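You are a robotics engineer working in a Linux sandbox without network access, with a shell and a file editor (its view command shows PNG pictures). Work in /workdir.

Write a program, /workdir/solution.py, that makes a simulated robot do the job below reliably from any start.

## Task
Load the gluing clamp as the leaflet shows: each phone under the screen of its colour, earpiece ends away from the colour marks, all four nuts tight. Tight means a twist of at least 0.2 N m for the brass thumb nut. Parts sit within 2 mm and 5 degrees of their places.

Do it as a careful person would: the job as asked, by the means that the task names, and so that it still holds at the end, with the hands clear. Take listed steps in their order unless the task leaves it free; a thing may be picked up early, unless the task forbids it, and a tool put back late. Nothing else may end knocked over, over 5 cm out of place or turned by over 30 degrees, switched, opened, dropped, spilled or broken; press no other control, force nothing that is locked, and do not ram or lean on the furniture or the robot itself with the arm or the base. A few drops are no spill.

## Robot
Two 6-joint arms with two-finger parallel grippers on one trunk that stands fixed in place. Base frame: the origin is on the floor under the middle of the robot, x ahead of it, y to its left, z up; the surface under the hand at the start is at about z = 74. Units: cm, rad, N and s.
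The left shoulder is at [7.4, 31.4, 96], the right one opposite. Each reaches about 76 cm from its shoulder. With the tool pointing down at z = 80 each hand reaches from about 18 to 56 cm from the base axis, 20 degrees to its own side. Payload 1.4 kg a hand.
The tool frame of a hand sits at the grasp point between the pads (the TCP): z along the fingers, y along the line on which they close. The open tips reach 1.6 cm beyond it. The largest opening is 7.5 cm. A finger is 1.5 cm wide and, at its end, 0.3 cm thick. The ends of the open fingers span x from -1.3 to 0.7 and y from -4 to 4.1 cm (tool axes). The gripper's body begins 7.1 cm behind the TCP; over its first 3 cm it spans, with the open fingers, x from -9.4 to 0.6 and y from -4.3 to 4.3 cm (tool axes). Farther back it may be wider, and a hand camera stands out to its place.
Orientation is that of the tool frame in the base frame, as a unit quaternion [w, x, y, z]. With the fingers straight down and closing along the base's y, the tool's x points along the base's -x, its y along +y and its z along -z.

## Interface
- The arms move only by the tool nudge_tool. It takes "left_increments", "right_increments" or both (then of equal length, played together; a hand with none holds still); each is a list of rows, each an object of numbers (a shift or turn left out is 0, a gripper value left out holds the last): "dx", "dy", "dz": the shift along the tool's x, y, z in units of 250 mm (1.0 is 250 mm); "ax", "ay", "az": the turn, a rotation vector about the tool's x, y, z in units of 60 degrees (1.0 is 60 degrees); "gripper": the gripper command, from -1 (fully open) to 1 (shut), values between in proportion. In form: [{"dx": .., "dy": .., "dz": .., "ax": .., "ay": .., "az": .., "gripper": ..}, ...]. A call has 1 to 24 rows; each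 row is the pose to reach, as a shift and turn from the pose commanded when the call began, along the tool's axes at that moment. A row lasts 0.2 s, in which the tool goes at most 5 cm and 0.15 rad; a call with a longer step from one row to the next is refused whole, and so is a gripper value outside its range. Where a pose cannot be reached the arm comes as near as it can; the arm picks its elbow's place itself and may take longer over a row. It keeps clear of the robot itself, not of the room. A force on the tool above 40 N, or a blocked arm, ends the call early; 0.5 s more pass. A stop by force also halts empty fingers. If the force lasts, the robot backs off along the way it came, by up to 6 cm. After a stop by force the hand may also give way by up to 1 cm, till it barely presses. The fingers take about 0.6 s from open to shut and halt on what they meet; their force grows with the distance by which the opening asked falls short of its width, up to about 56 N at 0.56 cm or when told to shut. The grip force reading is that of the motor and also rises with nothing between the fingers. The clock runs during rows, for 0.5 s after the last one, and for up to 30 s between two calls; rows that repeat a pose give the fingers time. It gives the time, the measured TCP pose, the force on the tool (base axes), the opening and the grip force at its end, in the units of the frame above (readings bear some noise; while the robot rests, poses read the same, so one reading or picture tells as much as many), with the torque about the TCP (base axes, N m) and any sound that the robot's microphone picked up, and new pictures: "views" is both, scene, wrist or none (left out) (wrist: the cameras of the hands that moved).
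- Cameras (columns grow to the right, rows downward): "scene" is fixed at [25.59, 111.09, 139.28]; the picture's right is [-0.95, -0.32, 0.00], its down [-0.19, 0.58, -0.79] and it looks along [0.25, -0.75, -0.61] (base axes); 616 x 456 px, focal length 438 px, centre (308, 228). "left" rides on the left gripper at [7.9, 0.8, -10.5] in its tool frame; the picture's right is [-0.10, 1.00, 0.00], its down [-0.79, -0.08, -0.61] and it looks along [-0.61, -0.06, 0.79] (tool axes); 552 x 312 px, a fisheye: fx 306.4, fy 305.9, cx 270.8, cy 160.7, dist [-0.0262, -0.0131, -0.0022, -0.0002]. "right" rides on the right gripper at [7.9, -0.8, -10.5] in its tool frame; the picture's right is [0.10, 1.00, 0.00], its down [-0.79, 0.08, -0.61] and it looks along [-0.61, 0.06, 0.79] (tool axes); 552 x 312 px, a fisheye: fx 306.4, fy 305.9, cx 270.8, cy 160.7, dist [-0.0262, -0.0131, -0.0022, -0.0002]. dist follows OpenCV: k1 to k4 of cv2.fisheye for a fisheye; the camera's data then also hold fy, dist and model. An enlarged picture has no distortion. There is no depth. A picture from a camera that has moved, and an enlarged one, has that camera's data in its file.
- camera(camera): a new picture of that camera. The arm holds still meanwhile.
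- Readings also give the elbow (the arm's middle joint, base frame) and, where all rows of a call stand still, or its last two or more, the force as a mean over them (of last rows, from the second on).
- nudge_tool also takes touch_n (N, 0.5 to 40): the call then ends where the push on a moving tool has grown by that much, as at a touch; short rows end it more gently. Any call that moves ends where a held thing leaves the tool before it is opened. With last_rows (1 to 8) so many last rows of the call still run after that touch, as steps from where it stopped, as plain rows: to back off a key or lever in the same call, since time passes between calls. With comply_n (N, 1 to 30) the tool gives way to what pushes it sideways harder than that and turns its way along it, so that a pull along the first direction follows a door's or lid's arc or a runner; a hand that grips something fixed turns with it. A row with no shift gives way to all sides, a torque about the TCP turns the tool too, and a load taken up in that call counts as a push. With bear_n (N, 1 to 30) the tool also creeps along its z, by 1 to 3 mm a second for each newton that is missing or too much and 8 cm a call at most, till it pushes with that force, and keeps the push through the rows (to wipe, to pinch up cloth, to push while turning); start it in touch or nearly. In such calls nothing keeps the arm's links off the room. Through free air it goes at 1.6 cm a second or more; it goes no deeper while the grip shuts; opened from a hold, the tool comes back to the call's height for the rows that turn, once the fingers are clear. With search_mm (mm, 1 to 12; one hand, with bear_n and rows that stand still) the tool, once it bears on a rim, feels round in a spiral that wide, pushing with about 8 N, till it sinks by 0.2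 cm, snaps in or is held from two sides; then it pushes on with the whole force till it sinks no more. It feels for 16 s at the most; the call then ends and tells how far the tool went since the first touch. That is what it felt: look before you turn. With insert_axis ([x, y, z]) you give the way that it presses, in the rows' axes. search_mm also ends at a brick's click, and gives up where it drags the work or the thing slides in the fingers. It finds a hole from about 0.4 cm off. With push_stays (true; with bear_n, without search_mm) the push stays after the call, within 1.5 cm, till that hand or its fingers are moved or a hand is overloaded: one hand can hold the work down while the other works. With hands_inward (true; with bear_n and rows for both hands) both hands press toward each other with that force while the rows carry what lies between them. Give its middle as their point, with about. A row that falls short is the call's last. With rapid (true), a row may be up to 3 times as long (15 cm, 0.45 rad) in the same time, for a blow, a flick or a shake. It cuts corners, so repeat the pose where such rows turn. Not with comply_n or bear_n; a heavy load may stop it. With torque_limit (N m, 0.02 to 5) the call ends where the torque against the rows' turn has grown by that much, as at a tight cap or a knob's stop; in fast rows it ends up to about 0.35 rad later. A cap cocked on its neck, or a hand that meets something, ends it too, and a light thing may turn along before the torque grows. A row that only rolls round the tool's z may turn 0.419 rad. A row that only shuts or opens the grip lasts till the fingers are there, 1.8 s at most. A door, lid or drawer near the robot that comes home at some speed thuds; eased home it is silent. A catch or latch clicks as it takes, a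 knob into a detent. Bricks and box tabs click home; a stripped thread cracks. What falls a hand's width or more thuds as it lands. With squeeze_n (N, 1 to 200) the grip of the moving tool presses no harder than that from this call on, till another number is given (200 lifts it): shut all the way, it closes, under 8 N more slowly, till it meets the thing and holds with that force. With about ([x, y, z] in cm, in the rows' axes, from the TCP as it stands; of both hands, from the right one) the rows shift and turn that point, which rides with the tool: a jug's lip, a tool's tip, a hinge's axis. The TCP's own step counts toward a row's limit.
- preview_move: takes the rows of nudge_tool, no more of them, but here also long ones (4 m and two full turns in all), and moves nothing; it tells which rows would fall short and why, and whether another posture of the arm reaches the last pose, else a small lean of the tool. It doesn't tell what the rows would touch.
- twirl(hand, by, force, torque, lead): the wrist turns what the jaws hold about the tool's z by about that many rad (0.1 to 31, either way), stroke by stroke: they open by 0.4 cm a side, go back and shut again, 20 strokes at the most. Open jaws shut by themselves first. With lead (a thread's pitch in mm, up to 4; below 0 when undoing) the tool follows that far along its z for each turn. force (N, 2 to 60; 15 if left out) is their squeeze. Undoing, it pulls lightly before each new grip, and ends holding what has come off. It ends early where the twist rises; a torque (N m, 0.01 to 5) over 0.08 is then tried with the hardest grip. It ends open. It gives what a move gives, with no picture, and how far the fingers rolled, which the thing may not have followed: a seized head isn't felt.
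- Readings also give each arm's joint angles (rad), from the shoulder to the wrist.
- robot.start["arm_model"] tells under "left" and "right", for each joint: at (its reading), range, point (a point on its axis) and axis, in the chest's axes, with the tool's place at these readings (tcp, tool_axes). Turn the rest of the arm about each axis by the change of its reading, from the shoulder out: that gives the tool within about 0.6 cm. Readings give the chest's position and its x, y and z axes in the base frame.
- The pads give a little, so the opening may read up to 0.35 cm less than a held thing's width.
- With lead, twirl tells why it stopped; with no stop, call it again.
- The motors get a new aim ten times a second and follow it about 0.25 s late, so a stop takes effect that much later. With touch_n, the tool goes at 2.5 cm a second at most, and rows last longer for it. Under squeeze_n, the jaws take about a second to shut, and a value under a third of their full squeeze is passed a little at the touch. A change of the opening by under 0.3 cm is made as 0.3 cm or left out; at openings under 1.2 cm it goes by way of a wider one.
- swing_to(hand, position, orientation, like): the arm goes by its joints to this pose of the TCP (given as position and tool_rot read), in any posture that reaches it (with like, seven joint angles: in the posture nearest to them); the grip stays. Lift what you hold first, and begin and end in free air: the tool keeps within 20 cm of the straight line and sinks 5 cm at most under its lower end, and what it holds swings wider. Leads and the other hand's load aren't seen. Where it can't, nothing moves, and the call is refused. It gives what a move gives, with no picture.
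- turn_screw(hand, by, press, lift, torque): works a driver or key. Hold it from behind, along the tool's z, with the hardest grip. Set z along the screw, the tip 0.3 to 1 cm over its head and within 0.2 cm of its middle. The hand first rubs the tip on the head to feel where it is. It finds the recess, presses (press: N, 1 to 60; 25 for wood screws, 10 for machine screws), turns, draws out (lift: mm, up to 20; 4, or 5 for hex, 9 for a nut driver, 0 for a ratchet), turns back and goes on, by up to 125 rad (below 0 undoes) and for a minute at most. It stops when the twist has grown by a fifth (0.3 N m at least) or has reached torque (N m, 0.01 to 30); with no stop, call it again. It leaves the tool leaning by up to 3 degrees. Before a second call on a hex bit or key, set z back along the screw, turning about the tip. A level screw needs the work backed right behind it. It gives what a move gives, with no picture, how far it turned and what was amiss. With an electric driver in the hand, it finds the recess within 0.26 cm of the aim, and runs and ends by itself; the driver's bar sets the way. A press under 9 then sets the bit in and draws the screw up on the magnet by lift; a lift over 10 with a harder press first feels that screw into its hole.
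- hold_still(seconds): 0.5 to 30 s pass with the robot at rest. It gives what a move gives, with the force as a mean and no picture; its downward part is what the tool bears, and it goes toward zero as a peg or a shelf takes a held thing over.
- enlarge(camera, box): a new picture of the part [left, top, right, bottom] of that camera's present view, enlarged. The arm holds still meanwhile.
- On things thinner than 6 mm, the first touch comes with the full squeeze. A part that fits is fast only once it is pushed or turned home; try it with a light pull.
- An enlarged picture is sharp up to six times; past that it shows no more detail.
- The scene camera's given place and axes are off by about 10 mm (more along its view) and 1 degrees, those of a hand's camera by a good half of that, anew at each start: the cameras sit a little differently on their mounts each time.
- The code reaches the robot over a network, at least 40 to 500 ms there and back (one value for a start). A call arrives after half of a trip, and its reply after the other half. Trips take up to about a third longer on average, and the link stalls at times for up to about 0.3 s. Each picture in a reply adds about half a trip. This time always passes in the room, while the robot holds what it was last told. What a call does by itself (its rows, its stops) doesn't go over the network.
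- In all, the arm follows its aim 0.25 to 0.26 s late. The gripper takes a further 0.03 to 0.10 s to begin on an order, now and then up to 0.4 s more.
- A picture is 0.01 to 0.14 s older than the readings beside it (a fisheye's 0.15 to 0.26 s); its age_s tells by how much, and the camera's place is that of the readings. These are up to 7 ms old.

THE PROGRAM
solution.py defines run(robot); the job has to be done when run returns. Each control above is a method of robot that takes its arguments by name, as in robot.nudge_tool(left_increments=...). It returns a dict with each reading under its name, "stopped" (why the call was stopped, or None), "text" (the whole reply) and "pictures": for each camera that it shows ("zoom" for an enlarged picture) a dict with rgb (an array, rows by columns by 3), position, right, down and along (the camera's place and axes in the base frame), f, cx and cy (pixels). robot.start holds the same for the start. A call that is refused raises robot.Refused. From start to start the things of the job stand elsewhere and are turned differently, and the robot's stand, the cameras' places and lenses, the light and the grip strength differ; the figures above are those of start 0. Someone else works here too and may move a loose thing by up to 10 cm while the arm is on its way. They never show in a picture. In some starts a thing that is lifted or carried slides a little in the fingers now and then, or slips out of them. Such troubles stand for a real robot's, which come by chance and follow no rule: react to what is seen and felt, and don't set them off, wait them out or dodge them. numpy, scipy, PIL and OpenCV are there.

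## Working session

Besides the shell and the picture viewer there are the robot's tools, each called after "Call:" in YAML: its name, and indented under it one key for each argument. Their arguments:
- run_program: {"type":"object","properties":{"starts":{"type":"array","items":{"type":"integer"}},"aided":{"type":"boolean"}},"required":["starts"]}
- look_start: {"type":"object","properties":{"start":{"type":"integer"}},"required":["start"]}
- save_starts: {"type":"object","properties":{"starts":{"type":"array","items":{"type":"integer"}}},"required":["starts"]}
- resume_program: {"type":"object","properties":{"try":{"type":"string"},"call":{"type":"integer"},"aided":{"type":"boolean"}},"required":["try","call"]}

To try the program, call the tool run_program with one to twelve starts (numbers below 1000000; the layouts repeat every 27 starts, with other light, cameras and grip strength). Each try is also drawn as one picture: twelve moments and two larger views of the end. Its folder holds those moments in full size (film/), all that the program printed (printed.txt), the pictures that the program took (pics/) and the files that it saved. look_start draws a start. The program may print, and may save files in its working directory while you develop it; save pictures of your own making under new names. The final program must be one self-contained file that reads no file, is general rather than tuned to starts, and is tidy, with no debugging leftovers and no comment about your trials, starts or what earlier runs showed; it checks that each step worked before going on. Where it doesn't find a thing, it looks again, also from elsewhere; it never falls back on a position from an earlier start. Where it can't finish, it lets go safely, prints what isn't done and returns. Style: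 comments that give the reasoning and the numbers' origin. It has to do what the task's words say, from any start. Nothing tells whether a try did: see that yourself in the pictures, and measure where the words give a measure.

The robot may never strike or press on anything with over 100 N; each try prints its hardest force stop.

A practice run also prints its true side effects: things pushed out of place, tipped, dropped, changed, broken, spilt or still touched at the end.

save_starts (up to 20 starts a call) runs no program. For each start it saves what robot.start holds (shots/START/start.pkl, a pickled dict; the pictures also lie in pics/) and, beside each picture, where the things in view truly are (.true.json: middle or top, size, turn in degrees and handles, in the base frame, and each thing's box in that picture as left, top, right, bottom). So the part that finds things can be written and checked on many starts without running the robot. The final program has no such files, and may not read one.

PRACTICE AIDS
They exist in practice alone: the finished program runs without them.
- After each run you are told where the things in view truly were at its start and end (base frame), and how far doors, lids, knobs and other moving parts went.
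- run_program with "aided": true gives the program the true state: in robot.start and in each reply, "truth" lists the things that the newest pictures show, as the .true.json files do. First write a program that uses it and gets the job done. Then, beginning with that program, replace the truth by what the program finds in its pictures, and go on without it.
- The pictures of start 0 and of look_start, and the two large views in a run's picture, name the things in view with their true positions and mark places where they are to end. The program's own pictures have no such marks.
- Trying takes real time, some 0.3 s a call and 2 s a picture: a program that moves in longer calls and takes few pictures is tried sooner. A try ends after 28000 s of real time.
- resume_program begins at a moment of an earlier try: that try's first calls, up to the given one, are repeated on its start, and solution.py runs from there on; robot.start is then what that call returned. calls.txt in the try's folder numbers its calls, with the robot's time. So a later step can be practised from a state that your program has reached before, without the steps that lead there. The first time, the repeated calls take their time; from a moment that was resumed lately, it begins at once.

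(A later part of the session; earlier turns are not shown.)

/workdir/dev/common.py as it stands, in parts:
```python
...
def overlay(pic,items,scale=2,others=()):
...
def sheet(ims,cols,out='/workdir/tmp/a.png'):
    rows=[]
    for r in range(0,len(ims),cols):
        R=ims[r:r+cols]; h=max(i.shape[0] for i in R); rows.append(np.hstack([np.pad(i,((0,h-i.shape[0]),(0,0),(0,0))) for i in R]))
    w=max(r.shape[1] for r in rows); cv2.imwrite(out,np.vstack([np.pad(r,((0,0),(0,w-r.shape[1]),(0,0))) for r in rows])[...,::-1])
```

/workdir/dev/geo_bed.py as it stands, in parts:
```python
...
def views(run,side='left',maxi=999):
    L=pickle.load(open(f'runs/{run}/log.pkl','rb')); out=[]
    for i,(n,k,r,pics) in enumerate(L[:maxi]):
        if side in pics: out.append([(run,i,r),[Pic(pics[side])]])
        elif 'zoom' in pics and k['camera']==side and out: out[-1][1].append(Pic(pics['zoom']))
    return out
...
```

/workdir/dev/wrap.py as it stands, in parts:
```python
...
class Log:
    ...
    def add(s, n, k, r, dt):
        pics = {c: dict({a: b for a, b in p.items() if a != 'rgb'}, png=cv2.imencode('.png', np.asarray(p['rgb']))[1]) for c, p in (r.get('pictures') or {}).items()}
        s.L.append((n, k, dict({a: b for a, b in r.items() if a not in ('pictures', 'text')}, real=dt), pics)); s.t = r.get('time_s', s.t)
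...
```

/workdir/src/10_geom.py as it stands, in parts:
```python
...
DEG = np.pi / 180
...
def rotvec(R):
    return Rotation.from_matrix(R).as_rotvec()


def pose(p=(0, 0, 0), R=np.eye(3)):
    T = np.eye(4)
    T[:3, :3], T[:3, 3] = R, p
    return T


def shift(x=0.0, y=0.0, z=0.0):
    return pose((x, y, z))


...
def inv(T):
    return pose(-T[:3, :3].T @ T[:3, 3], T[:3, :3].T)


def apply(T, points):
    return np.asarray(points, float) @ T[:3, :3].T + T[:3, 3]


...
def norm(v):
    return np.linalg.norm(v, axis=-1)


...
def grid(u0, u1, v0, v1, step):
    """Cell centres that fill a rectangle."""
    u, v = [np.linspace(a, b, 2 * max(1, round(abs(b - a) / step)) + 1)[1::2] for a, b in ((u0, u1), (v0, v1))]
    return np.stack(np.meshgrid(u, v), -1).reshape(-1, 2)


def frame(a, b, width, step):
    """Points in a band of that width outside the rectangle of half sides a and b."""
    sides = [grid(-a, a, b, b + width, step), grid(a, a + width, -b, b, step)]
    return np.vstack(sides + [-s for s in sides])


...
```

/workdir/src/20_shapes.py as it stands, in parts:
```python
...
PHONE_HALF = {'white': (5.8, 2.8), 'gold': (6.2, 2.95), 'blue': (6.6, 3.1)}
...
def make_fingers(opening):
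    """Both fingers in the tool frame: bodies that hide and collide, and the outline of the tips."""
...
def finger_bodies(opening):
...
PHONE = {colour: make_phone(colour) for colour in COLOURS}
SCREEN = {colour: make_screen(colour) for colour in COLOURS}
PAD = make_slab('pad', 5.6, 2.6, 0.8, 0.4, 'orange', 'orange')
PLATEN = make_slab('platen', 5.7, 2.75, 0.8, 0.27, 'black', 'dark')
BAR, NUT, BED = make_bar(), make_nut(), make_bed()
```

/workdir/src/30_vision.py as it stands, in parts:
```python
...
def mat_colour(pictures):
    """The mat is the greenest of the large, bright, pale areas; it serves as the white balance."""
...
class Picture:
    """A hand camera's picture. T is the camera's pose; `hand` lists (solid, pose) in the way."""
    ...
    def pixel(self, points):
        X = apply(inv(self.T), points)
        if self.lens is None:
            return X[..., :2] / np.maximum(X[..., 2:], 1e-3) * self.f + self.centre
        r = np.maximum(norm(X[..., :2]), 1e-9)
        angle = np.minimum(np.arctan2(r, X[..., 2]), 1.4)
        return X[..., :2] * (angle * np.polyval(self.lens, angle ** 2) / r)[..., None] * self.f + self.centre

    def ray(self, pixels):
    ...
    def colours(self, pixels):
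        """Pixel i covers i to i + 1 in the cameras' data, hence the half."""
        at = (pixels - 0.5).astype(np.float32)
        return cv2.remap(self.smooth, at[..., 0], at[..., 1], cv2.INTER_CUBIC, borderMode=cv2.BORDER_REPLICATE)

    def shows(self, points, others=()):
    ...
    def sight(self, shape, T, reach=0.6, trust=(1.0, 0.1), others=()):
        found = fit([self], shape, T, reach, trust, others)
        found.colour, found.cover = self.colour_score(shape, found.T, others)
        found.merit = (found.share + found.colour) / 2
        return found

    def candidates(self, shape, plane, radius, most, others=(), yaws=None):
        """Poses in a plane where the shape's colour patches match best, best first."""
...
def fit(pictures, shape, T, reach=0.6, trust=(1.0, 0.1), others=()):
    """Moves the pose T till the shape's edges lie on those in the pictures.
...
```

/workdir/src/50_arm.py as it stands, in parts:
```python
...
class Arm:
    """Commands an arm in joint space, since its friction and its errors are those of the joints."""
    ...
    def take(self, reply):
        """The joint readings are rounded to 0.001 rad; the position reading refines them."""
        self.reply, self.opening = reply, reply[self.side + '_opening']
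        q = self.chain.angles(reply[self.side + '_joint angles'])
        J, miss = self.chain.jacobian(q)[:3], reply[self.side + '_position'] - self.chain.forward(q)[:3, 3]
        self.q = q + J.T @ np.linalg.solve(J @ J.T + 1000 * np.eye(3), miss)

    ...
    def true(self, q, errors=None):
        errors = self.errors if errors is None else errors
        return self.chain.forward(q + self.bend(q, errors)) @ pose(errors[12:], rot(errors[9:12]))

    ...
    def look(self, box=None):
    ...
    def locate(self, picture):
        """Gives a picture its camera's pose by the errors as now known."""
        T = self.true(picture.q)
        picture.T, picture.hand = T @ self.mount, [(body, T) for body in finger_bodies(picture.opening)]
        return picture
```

View /workdir/tmp/a.png

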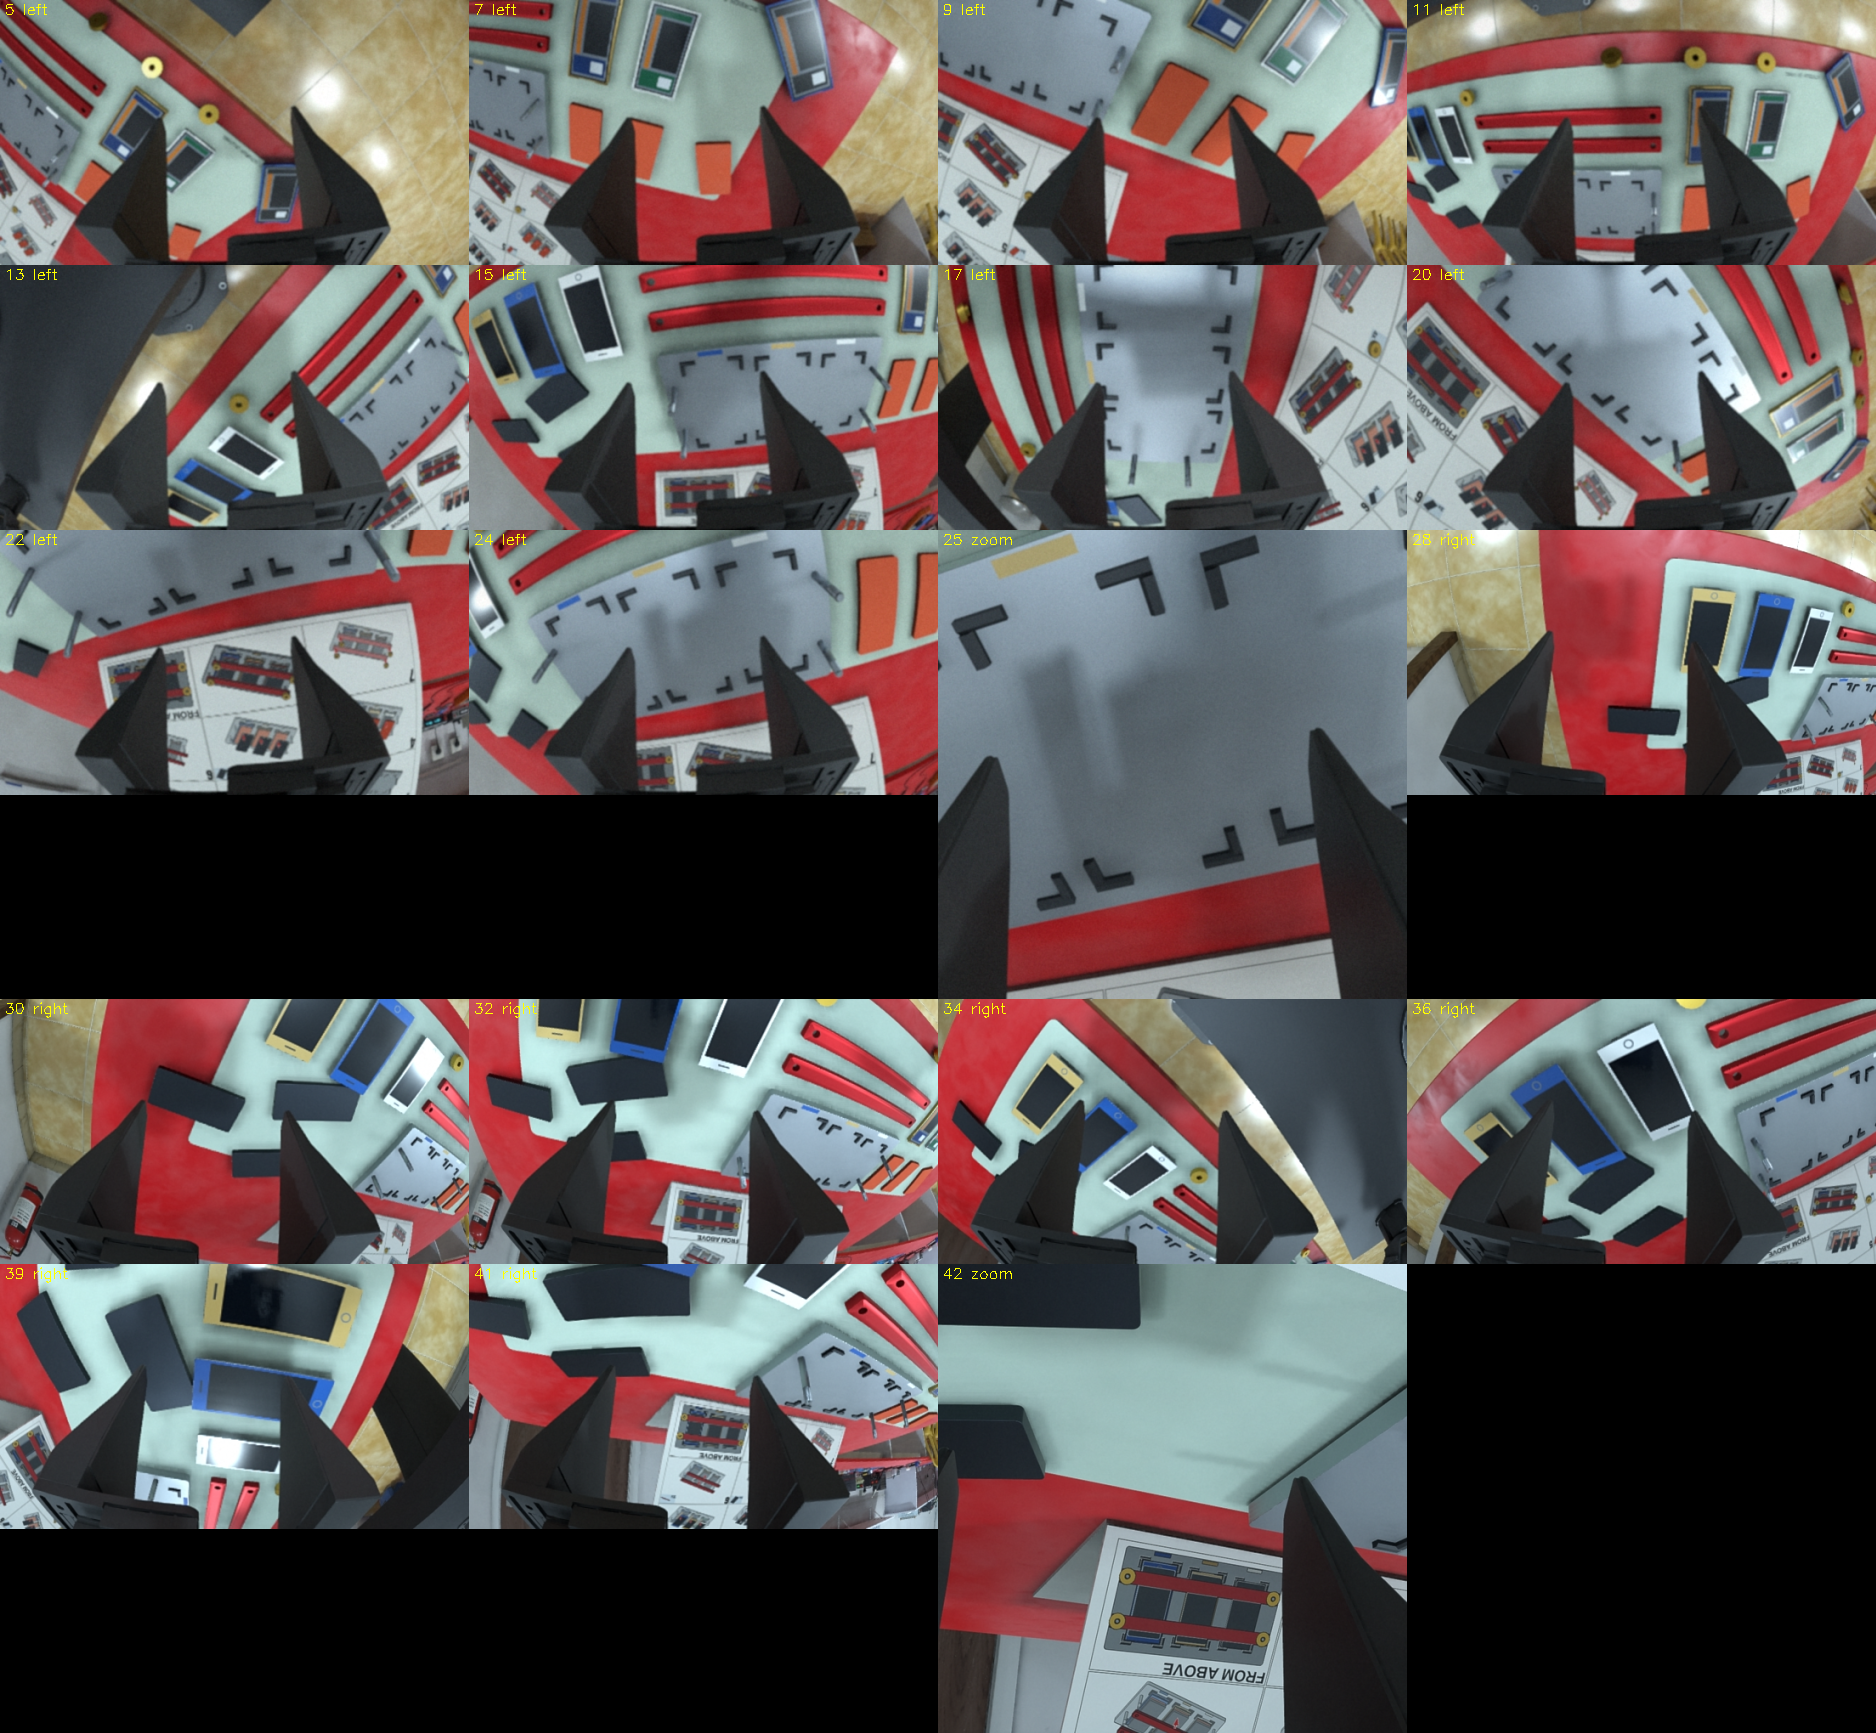

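```bash
cd /workdir
cat > tmp/s1.py <<'E'
exec(open('dev/common.py').read())
def note(*a): pass
class Fake:
    def __init__(s,run):
        s.L=pickle.load(open(glob.glob(f'runs/{run}/log.pkl')[0],'rb'))
        for e in s.L:
            for p in e[3].values(): p['rgb']=cv2.imdecode(p['png'],1)
        s.start=dict(s.L[0][2],pictures=s.L[0][3])
    def camera(s,camera): return dict(pictures=s.L[s.i][3])
    def enlarge(s,camera,box): return dict(pictures=s.L[s.i][3])
    def pic(s,arms,i):
        n,k,r,p=s.L[i]; s.i=i; A=arms[k['camera']]
        j=max(j for j in range(i) if 'left_opening' in s.L[j][2]); A.take(s.L[j][2])
        return A.look(k.get('box'))
NAMES={BED:'bed',PAD:'pad',PLATEN:'plat',BAR:'bar',NUT:'nut',**{v:'p'+k[0] for k,v in PHONE.items()},**{v:'s'+k[0] for k,v in SCREEN.items()}}
E
cat > tmp/s2.py <<'E'
exec(open('tmp/s1.py').read())
TOP={'bed':1.6,'phone':1.2,'screen':1.6,'pad':1.2,'platen':1.2,'bar':1.4,'nut':1.8}
for s in sys.argv[1:]:
    R=Fake(f'012_start{s}'); arms={k:Arm(R,k) for k in ('left','right')}
    P=[R.pic(arms,i) for i,e in enumerate(R.L) if e[0] in('camera','enlarge')]; ims=[]; out=[]
    for A in arms.values():
        mine=[p for p in P if p.arm is A]; t=time.time()
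        for p in mine: p.T,p.hand=A.given_mount,[]
        F=make_fingers(A.opening)
        for use in (mine[:3],mine[:-1],mine[-1:]):
            f=max((fit(use,F,shift(x,y),.4,(.5,.015)) for x,y in grid(-.6,.6,-.6,.6,.4)),key=lambda f:f.share)
            print(A.side,len(use),'%.2f'%f.share,(inv(f.T)@A.given_mount)[:3,3],rotvec(f.T[:3,:3])/DEG,np.sqrt(np.diag(f.spread))[:3])
        A.mount=inv(f.T)@A.given_mount; A.mat=mat_colour(mine); print(A.mat)
        for p in mine: A.locate(p); p.mat=A.mat
    for p in P:
        if p.lens is None: continue
        t=time.time(); found=[]
        eye,d=p.T[:3,3],p.ray(np.array([[271.,110]]))[0]; c=eye+d*(75-eye[2])/d[2]
        for sh in NAMES:
            for T in p.candidates(sh,shift(c[0],c[1],74+TOP[sh.kind]),28,4):
                f=p.sight(sh,T,.6,(2,.08))
                if f.merit>.5 and f.cover>.5: found.append((sh,f))
        out.append(found); print('%.1f s'%(time.time()-t),' | '.join('%s %d %d c%d (%.0f,%.0f)'%(NAMES[sh],f.share*100,f.colour*100,f.cover*100,*f.T[:2,3]) for sh,f in found))
        ims.append(overlay(p,[(sh,f.T,'%s %d'%(NAMES[sh],f.merit*100)) for sh,f in found if f.merit>.65],1))
    sheet(ims,3)
E
python3 tmp/s2.py 3
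```

```text
left 3 0.98 [  8.101   1.074 -10.858] [-0.23  -0.202 -0.112] [0.011 0.021 0.023]
left 10 0.95 [  8.058   1.157 -10.882] [-0.452 -0.386 -0.327] [0.006 0.013 0.014]
left 1 0.94 [  8.156   1.128 -10.873] [-0.408  0.069 -0.258] [0.008 0.017 0.018]
[152. 174. 169.]
right 3 0.90 [  7.397   0.102 -10.098] [ 0.044  0.019 -0.21 ] [0.008 0.024 0.022]
right 7 0.87 [  7.389   0.085 -10.107] [ 0.097 -0.014 -0.176] [0.005 0.018 0.015]
right 1 0.85 [  7.422  -0.05  -10.124] [0.475 0.105 0.119] [0.009 0.024 0.022]
[157. 190. 188.]
2.1 s pad 75 96 c51 (51,43) | plat 60 84 c63 (35,47) | plat 57 62 c51 (26,66) | plat 64 56 c53 (38,44) | bar 100 92 c79 (37,21) | bar 100 79 c64 (41,21) | bar 82 59 c96 (37,24) | bar 89 76 c83 (36,22) | nut 88 99 c100 (27,50) | nut 89 75 c100 (27,40) | nut 67 92 c100 (28,29) | pw 77 94 c88 (29,65) | pw 83 96 c79 (36,43) | pw 70 91 c65 (36,51) | pg 78 80 c87 (30,66) | pg 83 90 c78 (37,43) | pg 20 85 c79 (16,42) | pg 23 86 c60 (13,43) | pb 78 85 c88 (30,67) | pb 47 76 c76 (37,43) | pb 69 71 c56 (37,52) | sw 80 43 c83 (36,42) | sw 40 63 c68 (28,66)
2.1 s pad 98 94 c100 (53,63) | pad 100 99 c81 (54,42) | pad 62 70 c100 (54,63) | pad 49 58 c100 (50,62) | plat 61 51 c98 (36,47) | plat 84 59 c59 (35,41) | bar 54 51 c60 (38,78) | pw 96 99 c98 (38,51) | pw 96 96 c88 (37,42) | pw 72 68 c74 (35,43) | pg 96 93 c88 (38,41) | pg 67 73 c98 (37,51) | pg 66 63 c74 (36,43) | pb 88 79 c85 (37,42) | pb 60 68 c97 (38,51) | pb 61 62 c74 (36,42)
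2.0 s pad 87 99 c100 (54,42) | pad 96 99 c70 (53,51) | pad 39 63 c100 (51,42) | pad 49 66 c100 (55,42) | sw 21 81 c76 (53,55)
2.0 s bar 97 98 c97 (36,21) | bar 95 85 c90 (40,21) | bar 83 77 c97 (36,21) | bar 86 86 c90 (41,20) | nut 71 99 c100 (27,48) | nut 88 97 c100 (31,6) | nut 89 99 c100 (27,39) | nut 71 92 c100 (27,29) | pw 73 92 c93 (36,50) | pw 38 62 c79 (38,50) | pg 56 74 c92 (37,51) | pb 62 67 c92 (36,51) | pb 48 55 c80 (39,51) | sw 42 63 c75 (40,19) | sw 91 36 c94 (35,50)
2.0 s bed 90 66 c62 (52,21) | plat 51 78 c52 (39,-10) | bar 88 88 c91 (35,20) | bar 97 84 c78 (40,20) | bar 89 86 c91 (35,20) | nut 98 99 c100 (31,5) | pw 10 89 c57 (39,-10) | sw 100 73 c100 (38,-1) | sw 37 71 c67 (37,-10) | sb 100 89 c55 (38,-10)
2.2 s bed 86 85 c81 (52,20) | plat 93 87 c100 (49,-12) | plat 58 65 c100 (50,-14) | plat 94 53 c100 (38,-10) | bar 95 98 c100 (40,20) | bar 94 97 c80 (35,19) | bar 82 74 c100 (40,21) | bar 82 73 c100 (40,19) | sw 82 67 c100 (39,-9) | sw 100 82 c98 (38,-1) | sw 50 51 c100 (49,-12) | sg 60 57 c100 (39,-18) | sg 100 36 c100 (38,-9) | sg 100 47 c99 (39,-2) | sb 100 89 c100 (39,-10)
2.0 s bed 94 84 c59 (52,20) | bar 91 66 c70 (27,11) | bar 94 83 c50 (34,18) | bar 88 70 c57 (34,22) | bar 84 34 c83 (27,14) | nut 43 79 c100 (79,26) | nut 80 62 c62 (32,5) | nut 56 51 c100 (25,7) | sw 31 71 c80 (41,12)
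2.1 s bed 71 75 c66 (52,20) | bed 38 77 c52 (53,12) | bar 77 58 c100 (28,42) | bar 78 99 c52 (40,21) | bar 82 62 c100 (28,41) | nut 64 46 c100 (27,37) | nut 54 49 c100 (27,47) | nut 35 65 c85 (44,33) | pw 78 54 c99 (37,39) | pg 78 46 c99 (36,41) | sw 46 57 c100 (71,6) | sw 46 56 c100 (71,10)
2.1 s bed 16 85 c51 (55,1) | bar 44 83 c63 (84,27) | sw 36 79 c75 (77,3)
2.0 s bed 93 87 c81 (52,20) | pad 98 99 c100 (53,41) | pad 97 74 c59 (52,50) | pad 52 61 c100 (55,41) | pad 52 60 c95 (51,41) | sw 22 90 c74 (63,30)
2.2 s plat 100 85 c96 (52,-25) | plat 76 37 c100 (33,-1) | plat 61 62 c100 (34,-10) | plat 61 38 c100 (36,-1) | bar 42 60 c63 (33,-26) | pw 26 76 c100 (32,-20) | sw 100 71 c100 (34,-12) | sw 82 72 c99 (48,-26) | sw 100 75 c100 (35,-0) | sw 45 68 c100 (51,-28) | sg 100 92 c60 (36,-19) | sg 100 38 c100 (34,-11) | sb 100 91 c100 (35,-10) | sb 82 53 c74 (49,-25)
2.1 s plat 93 98 c97 (53,-26) | plat 87 68 c90 (46,-12) | plat 53 62 c100 (53,-24) | plat 55 65 c95 (53,-28) | nut 85 85 c93 (28,4) | sw 73 61 c94 (36,-12) | sg 81 81 c52 (36,-20) | sg 61 40 c94 (51,-27) | sb 100 78 c90 (36,-11) | sb 63 47 c93 (51,-27) | sb 93 63 c53 (57,-14)
2.1 s bed 57 79 c63 (50,18) | plat 95 86 c100 (54,-27) | plat 83 95 c94 (48,-13) | plat 51 57 c100 (55,-29) | bar 86 99 c100 (33,18) | bar 97 98 c100 (38,19) | bar 87 96 c100 (38,18) | bar 98 98 c100 (33,19) | pw 15 85 c60 (58,-10) | pw 19 86 c59 (39,-12) | sw 32 68 c100 (51,-27) | sw 37 71 c100 (55,-30) | sg 69 36 c100 (52,-26) | sb 71 39 c100 (52,-26)
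2.1 s plat 97 76 c100 (54,-27) | plat 52 70 c97 (37,-20) | bar 46 55 c60 (34,-28) | nut 100 96 c97 (29,4) | pw 40 88 c61 (40,-18) | pg 37 72 c58 (40,-18) | sw 77 68 c100 (50,-27) | sw 38 68 c100 (49,-29) | sw 100 72 c98 (36,-20) | sg 100 87 c98 (38,-20) | sg 78 35 c100 (50,-26) | sb 98 91 c53 (37,-11) | sb 79 41 c99 (51,-26)
2.1 s bed 37 92 c86 (50,18) | plat 87 87 c100 (48,-13) | plat 47 67 c100 (49,-15) | plat 65 59 c84 (39,-2) | plat 91 51 c53 (59,-11) | bar 98 98 c61 (39,19) | bar 84 79 c64 (39,17) | bar 63 60 c84 (39,12) | bar 62 62 c84 (39,12) | pw 29 70 c70 (34,-22) | sw 100 93 c90 (37,-2) | sw 85 73 c94 (36,-10) | sw 56 58 c100 (45,-12) | sg 66 37 c94 (37,-11) | sg 70 47 c85 (38,-2) | sb 78 91 c94 (37,-11) | sb 74 34 c100 (46,-13)
2.0 s bed 16 85 c80 (35,-19) | plat 77 98 c100 (59,-12) | plat 72 84 c94 (36,-19) | plat 86 63 c86 (47,-12) | plat 65 69 c83 (38,-20) | pw 17 83 c100 (21,-18) | pw 13 93 c75 (41,-19) | sw 43 77 c100 (57,-15) | sw 96 75 c92 (37,-20) | sw 45 61 c96 (46,-15) | sg 73 93 c92 (37,-20) | sg 20 80 c100 (19,-13) | sb 48 63 c84 (37,-12) | sb 100 43 c92 (37,-20)
2.1 s bed 16 84 c61 (68,3) | bed 24 82 c75 (77,9) | bed 16 91 c56 (75,-2) | plat 81 91 c88 (58,-13) | plat 96 90 c92 (48,-13) | plat 85 70 c61 (54,-27) | bar 79 83 c76 (39,17) | bar 72 66 c82 (39,15) | pw 10 92 c59 (54,-27) | sw 41 71 c100 (69,9) | sw 31 71 c100 (69,6)
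```

```bash
cd /workdir; cat > tmp/s3.py <<'E'
exec(open('tmp/s1.py').read())
sizes=set()
for f in glob.glob('shots/*/pics/*.true.json'):
    for t in json.load(open(f))['things']:
        if t['tilt']==0: sizes.add((t['name'],tuple(t['size'])))
print(sorted(sizes))
mounts=pickle.load(open('tmp/mounts.pkl','rb')); FB=finger_bodies(7.49); crops=[]
for s in range(14):
    st=pickle.load(open(f'shots/{s}/start.pkl','rb')); truth=json.load(open(glob.glob(f'shots/{s}/pics/*left*.true.json')[0]))['things']
    truth=[t for t in truth if 'phone' in t['name']]
    d=st['pictures']['left']; Tt=q2T(st['left_position'],st['left_tool_rot'])
    p=Picture(d,Tt@mounts[s,'left'],hand=[(b,Tt) for b in FB]); p.mat=mat_colour([p])
    for T in p.candidates(PHONE['gold'],shift(40,50,75.2),25,3):
        f=p.sight(PHONE['gold'],T,.6,(2,.08))
        if f.merit<.7 or f.cover<.6: continue
        t=min(truth,key=lambda t:norm(np.array(t['centre'])-f.T[:3,3])); a,b=PHONE_HALF['gold']; out=[]
        for ins in (-.1,.05,.15):
            X=apply(f.T,np.c_[frame(a-ins-.02,b-ins-.02,.04,.3),np.zeros(len(frame(a-ins-.02,b-ins-.02,.04,.3)))]); X=X[p.shows(X)]
            c=p.colours(p.pixel(X)[None])[0]/p.mat; out.append(np.median((c[:,2]-c[:,0])/(c[:,2]+c[:,0])))
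        print(s,t['name'][5:10],'%.2f'%f.merit,np.array(out))
        u,v=p.pixel(f.T[:3,3]).astype(int); crops.append(cv2.resize(np.pad(p.rgb,((60,60),(60,60),(0,0)))[v:v+120,u:u+120],None,fx=2,fy=2))
sheet(crops,7)
E
python3 tmp/s3.py
```

```text
[('black platen', (5.5, 11.4, 0.8)), ('blue replacement screen', (5.8, 12.8, 0.3)), ('brass thumb nut', (2.6, 2.6, 1.4)), ('gluing clamp bed', (29.0, 16.5, 6.4)), ('gold replacement screen', (5.5, 12.0, 0.3)), ('open blue phone', (6.2, 13.2, 0.8)), ('open gold phone', (5.9, 12.4, 0.8)), ('open white phone', (5.6, 11.6, 0.8)), ('orange foam pad', (5.2, 11.2, 0.8)), ('red clamp bar', (29.0, 2.2, 1.0)), ('white replacement screen', (5.2, 11.2, 0.3))]
0 gold  0.89 [-0.096 -0.159 -0.179]
1 gold  0.83 [-0.116 -0.184 -0.188]
2 gold  0.83 [-0.111 -0.152 -0.162]
3 blue  0.81 [0.004 0.138 0.167]
3 gold  0.81 [-0.095 -0.131 -0.122]
4 gold  0.85 [-0.105 -0.15  -0.153]
4 blue  0.86 [0.098 0.238 0.319]
5 gold  0.93 [-0.142 -0.173 -0.168]
5 blue  0.89 [0.144 0.293 0.336]
6 gold  0.88 [-0.145 -0.208 -0.19 ]
6 blue  0.74 [-0.045  0.05   0.145]
7 gold  0.80 [-0.079 -0.154 -0.189]
7 blue  0.87 [0.106 0.223 0.287]
7 white 0.70 [0.003 0.004 0.003]
8 gold  0.88 [-0.163 -0.198 -0.198]
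9 gold  0.86 [-0.114 -0.186 -0.202]
10 gold  0.96 [-0.1   -0.179 -0.197]
10 white 0.90 [-0.003 -0.008 -0.001]
11 gold  0.78 [-0.089 -0.122 -0.133]
12 gold  0.77 [-0.116 -0.15  -0.139]
13 gold  0.90 [-0.179 -0.216 -0.205]
```

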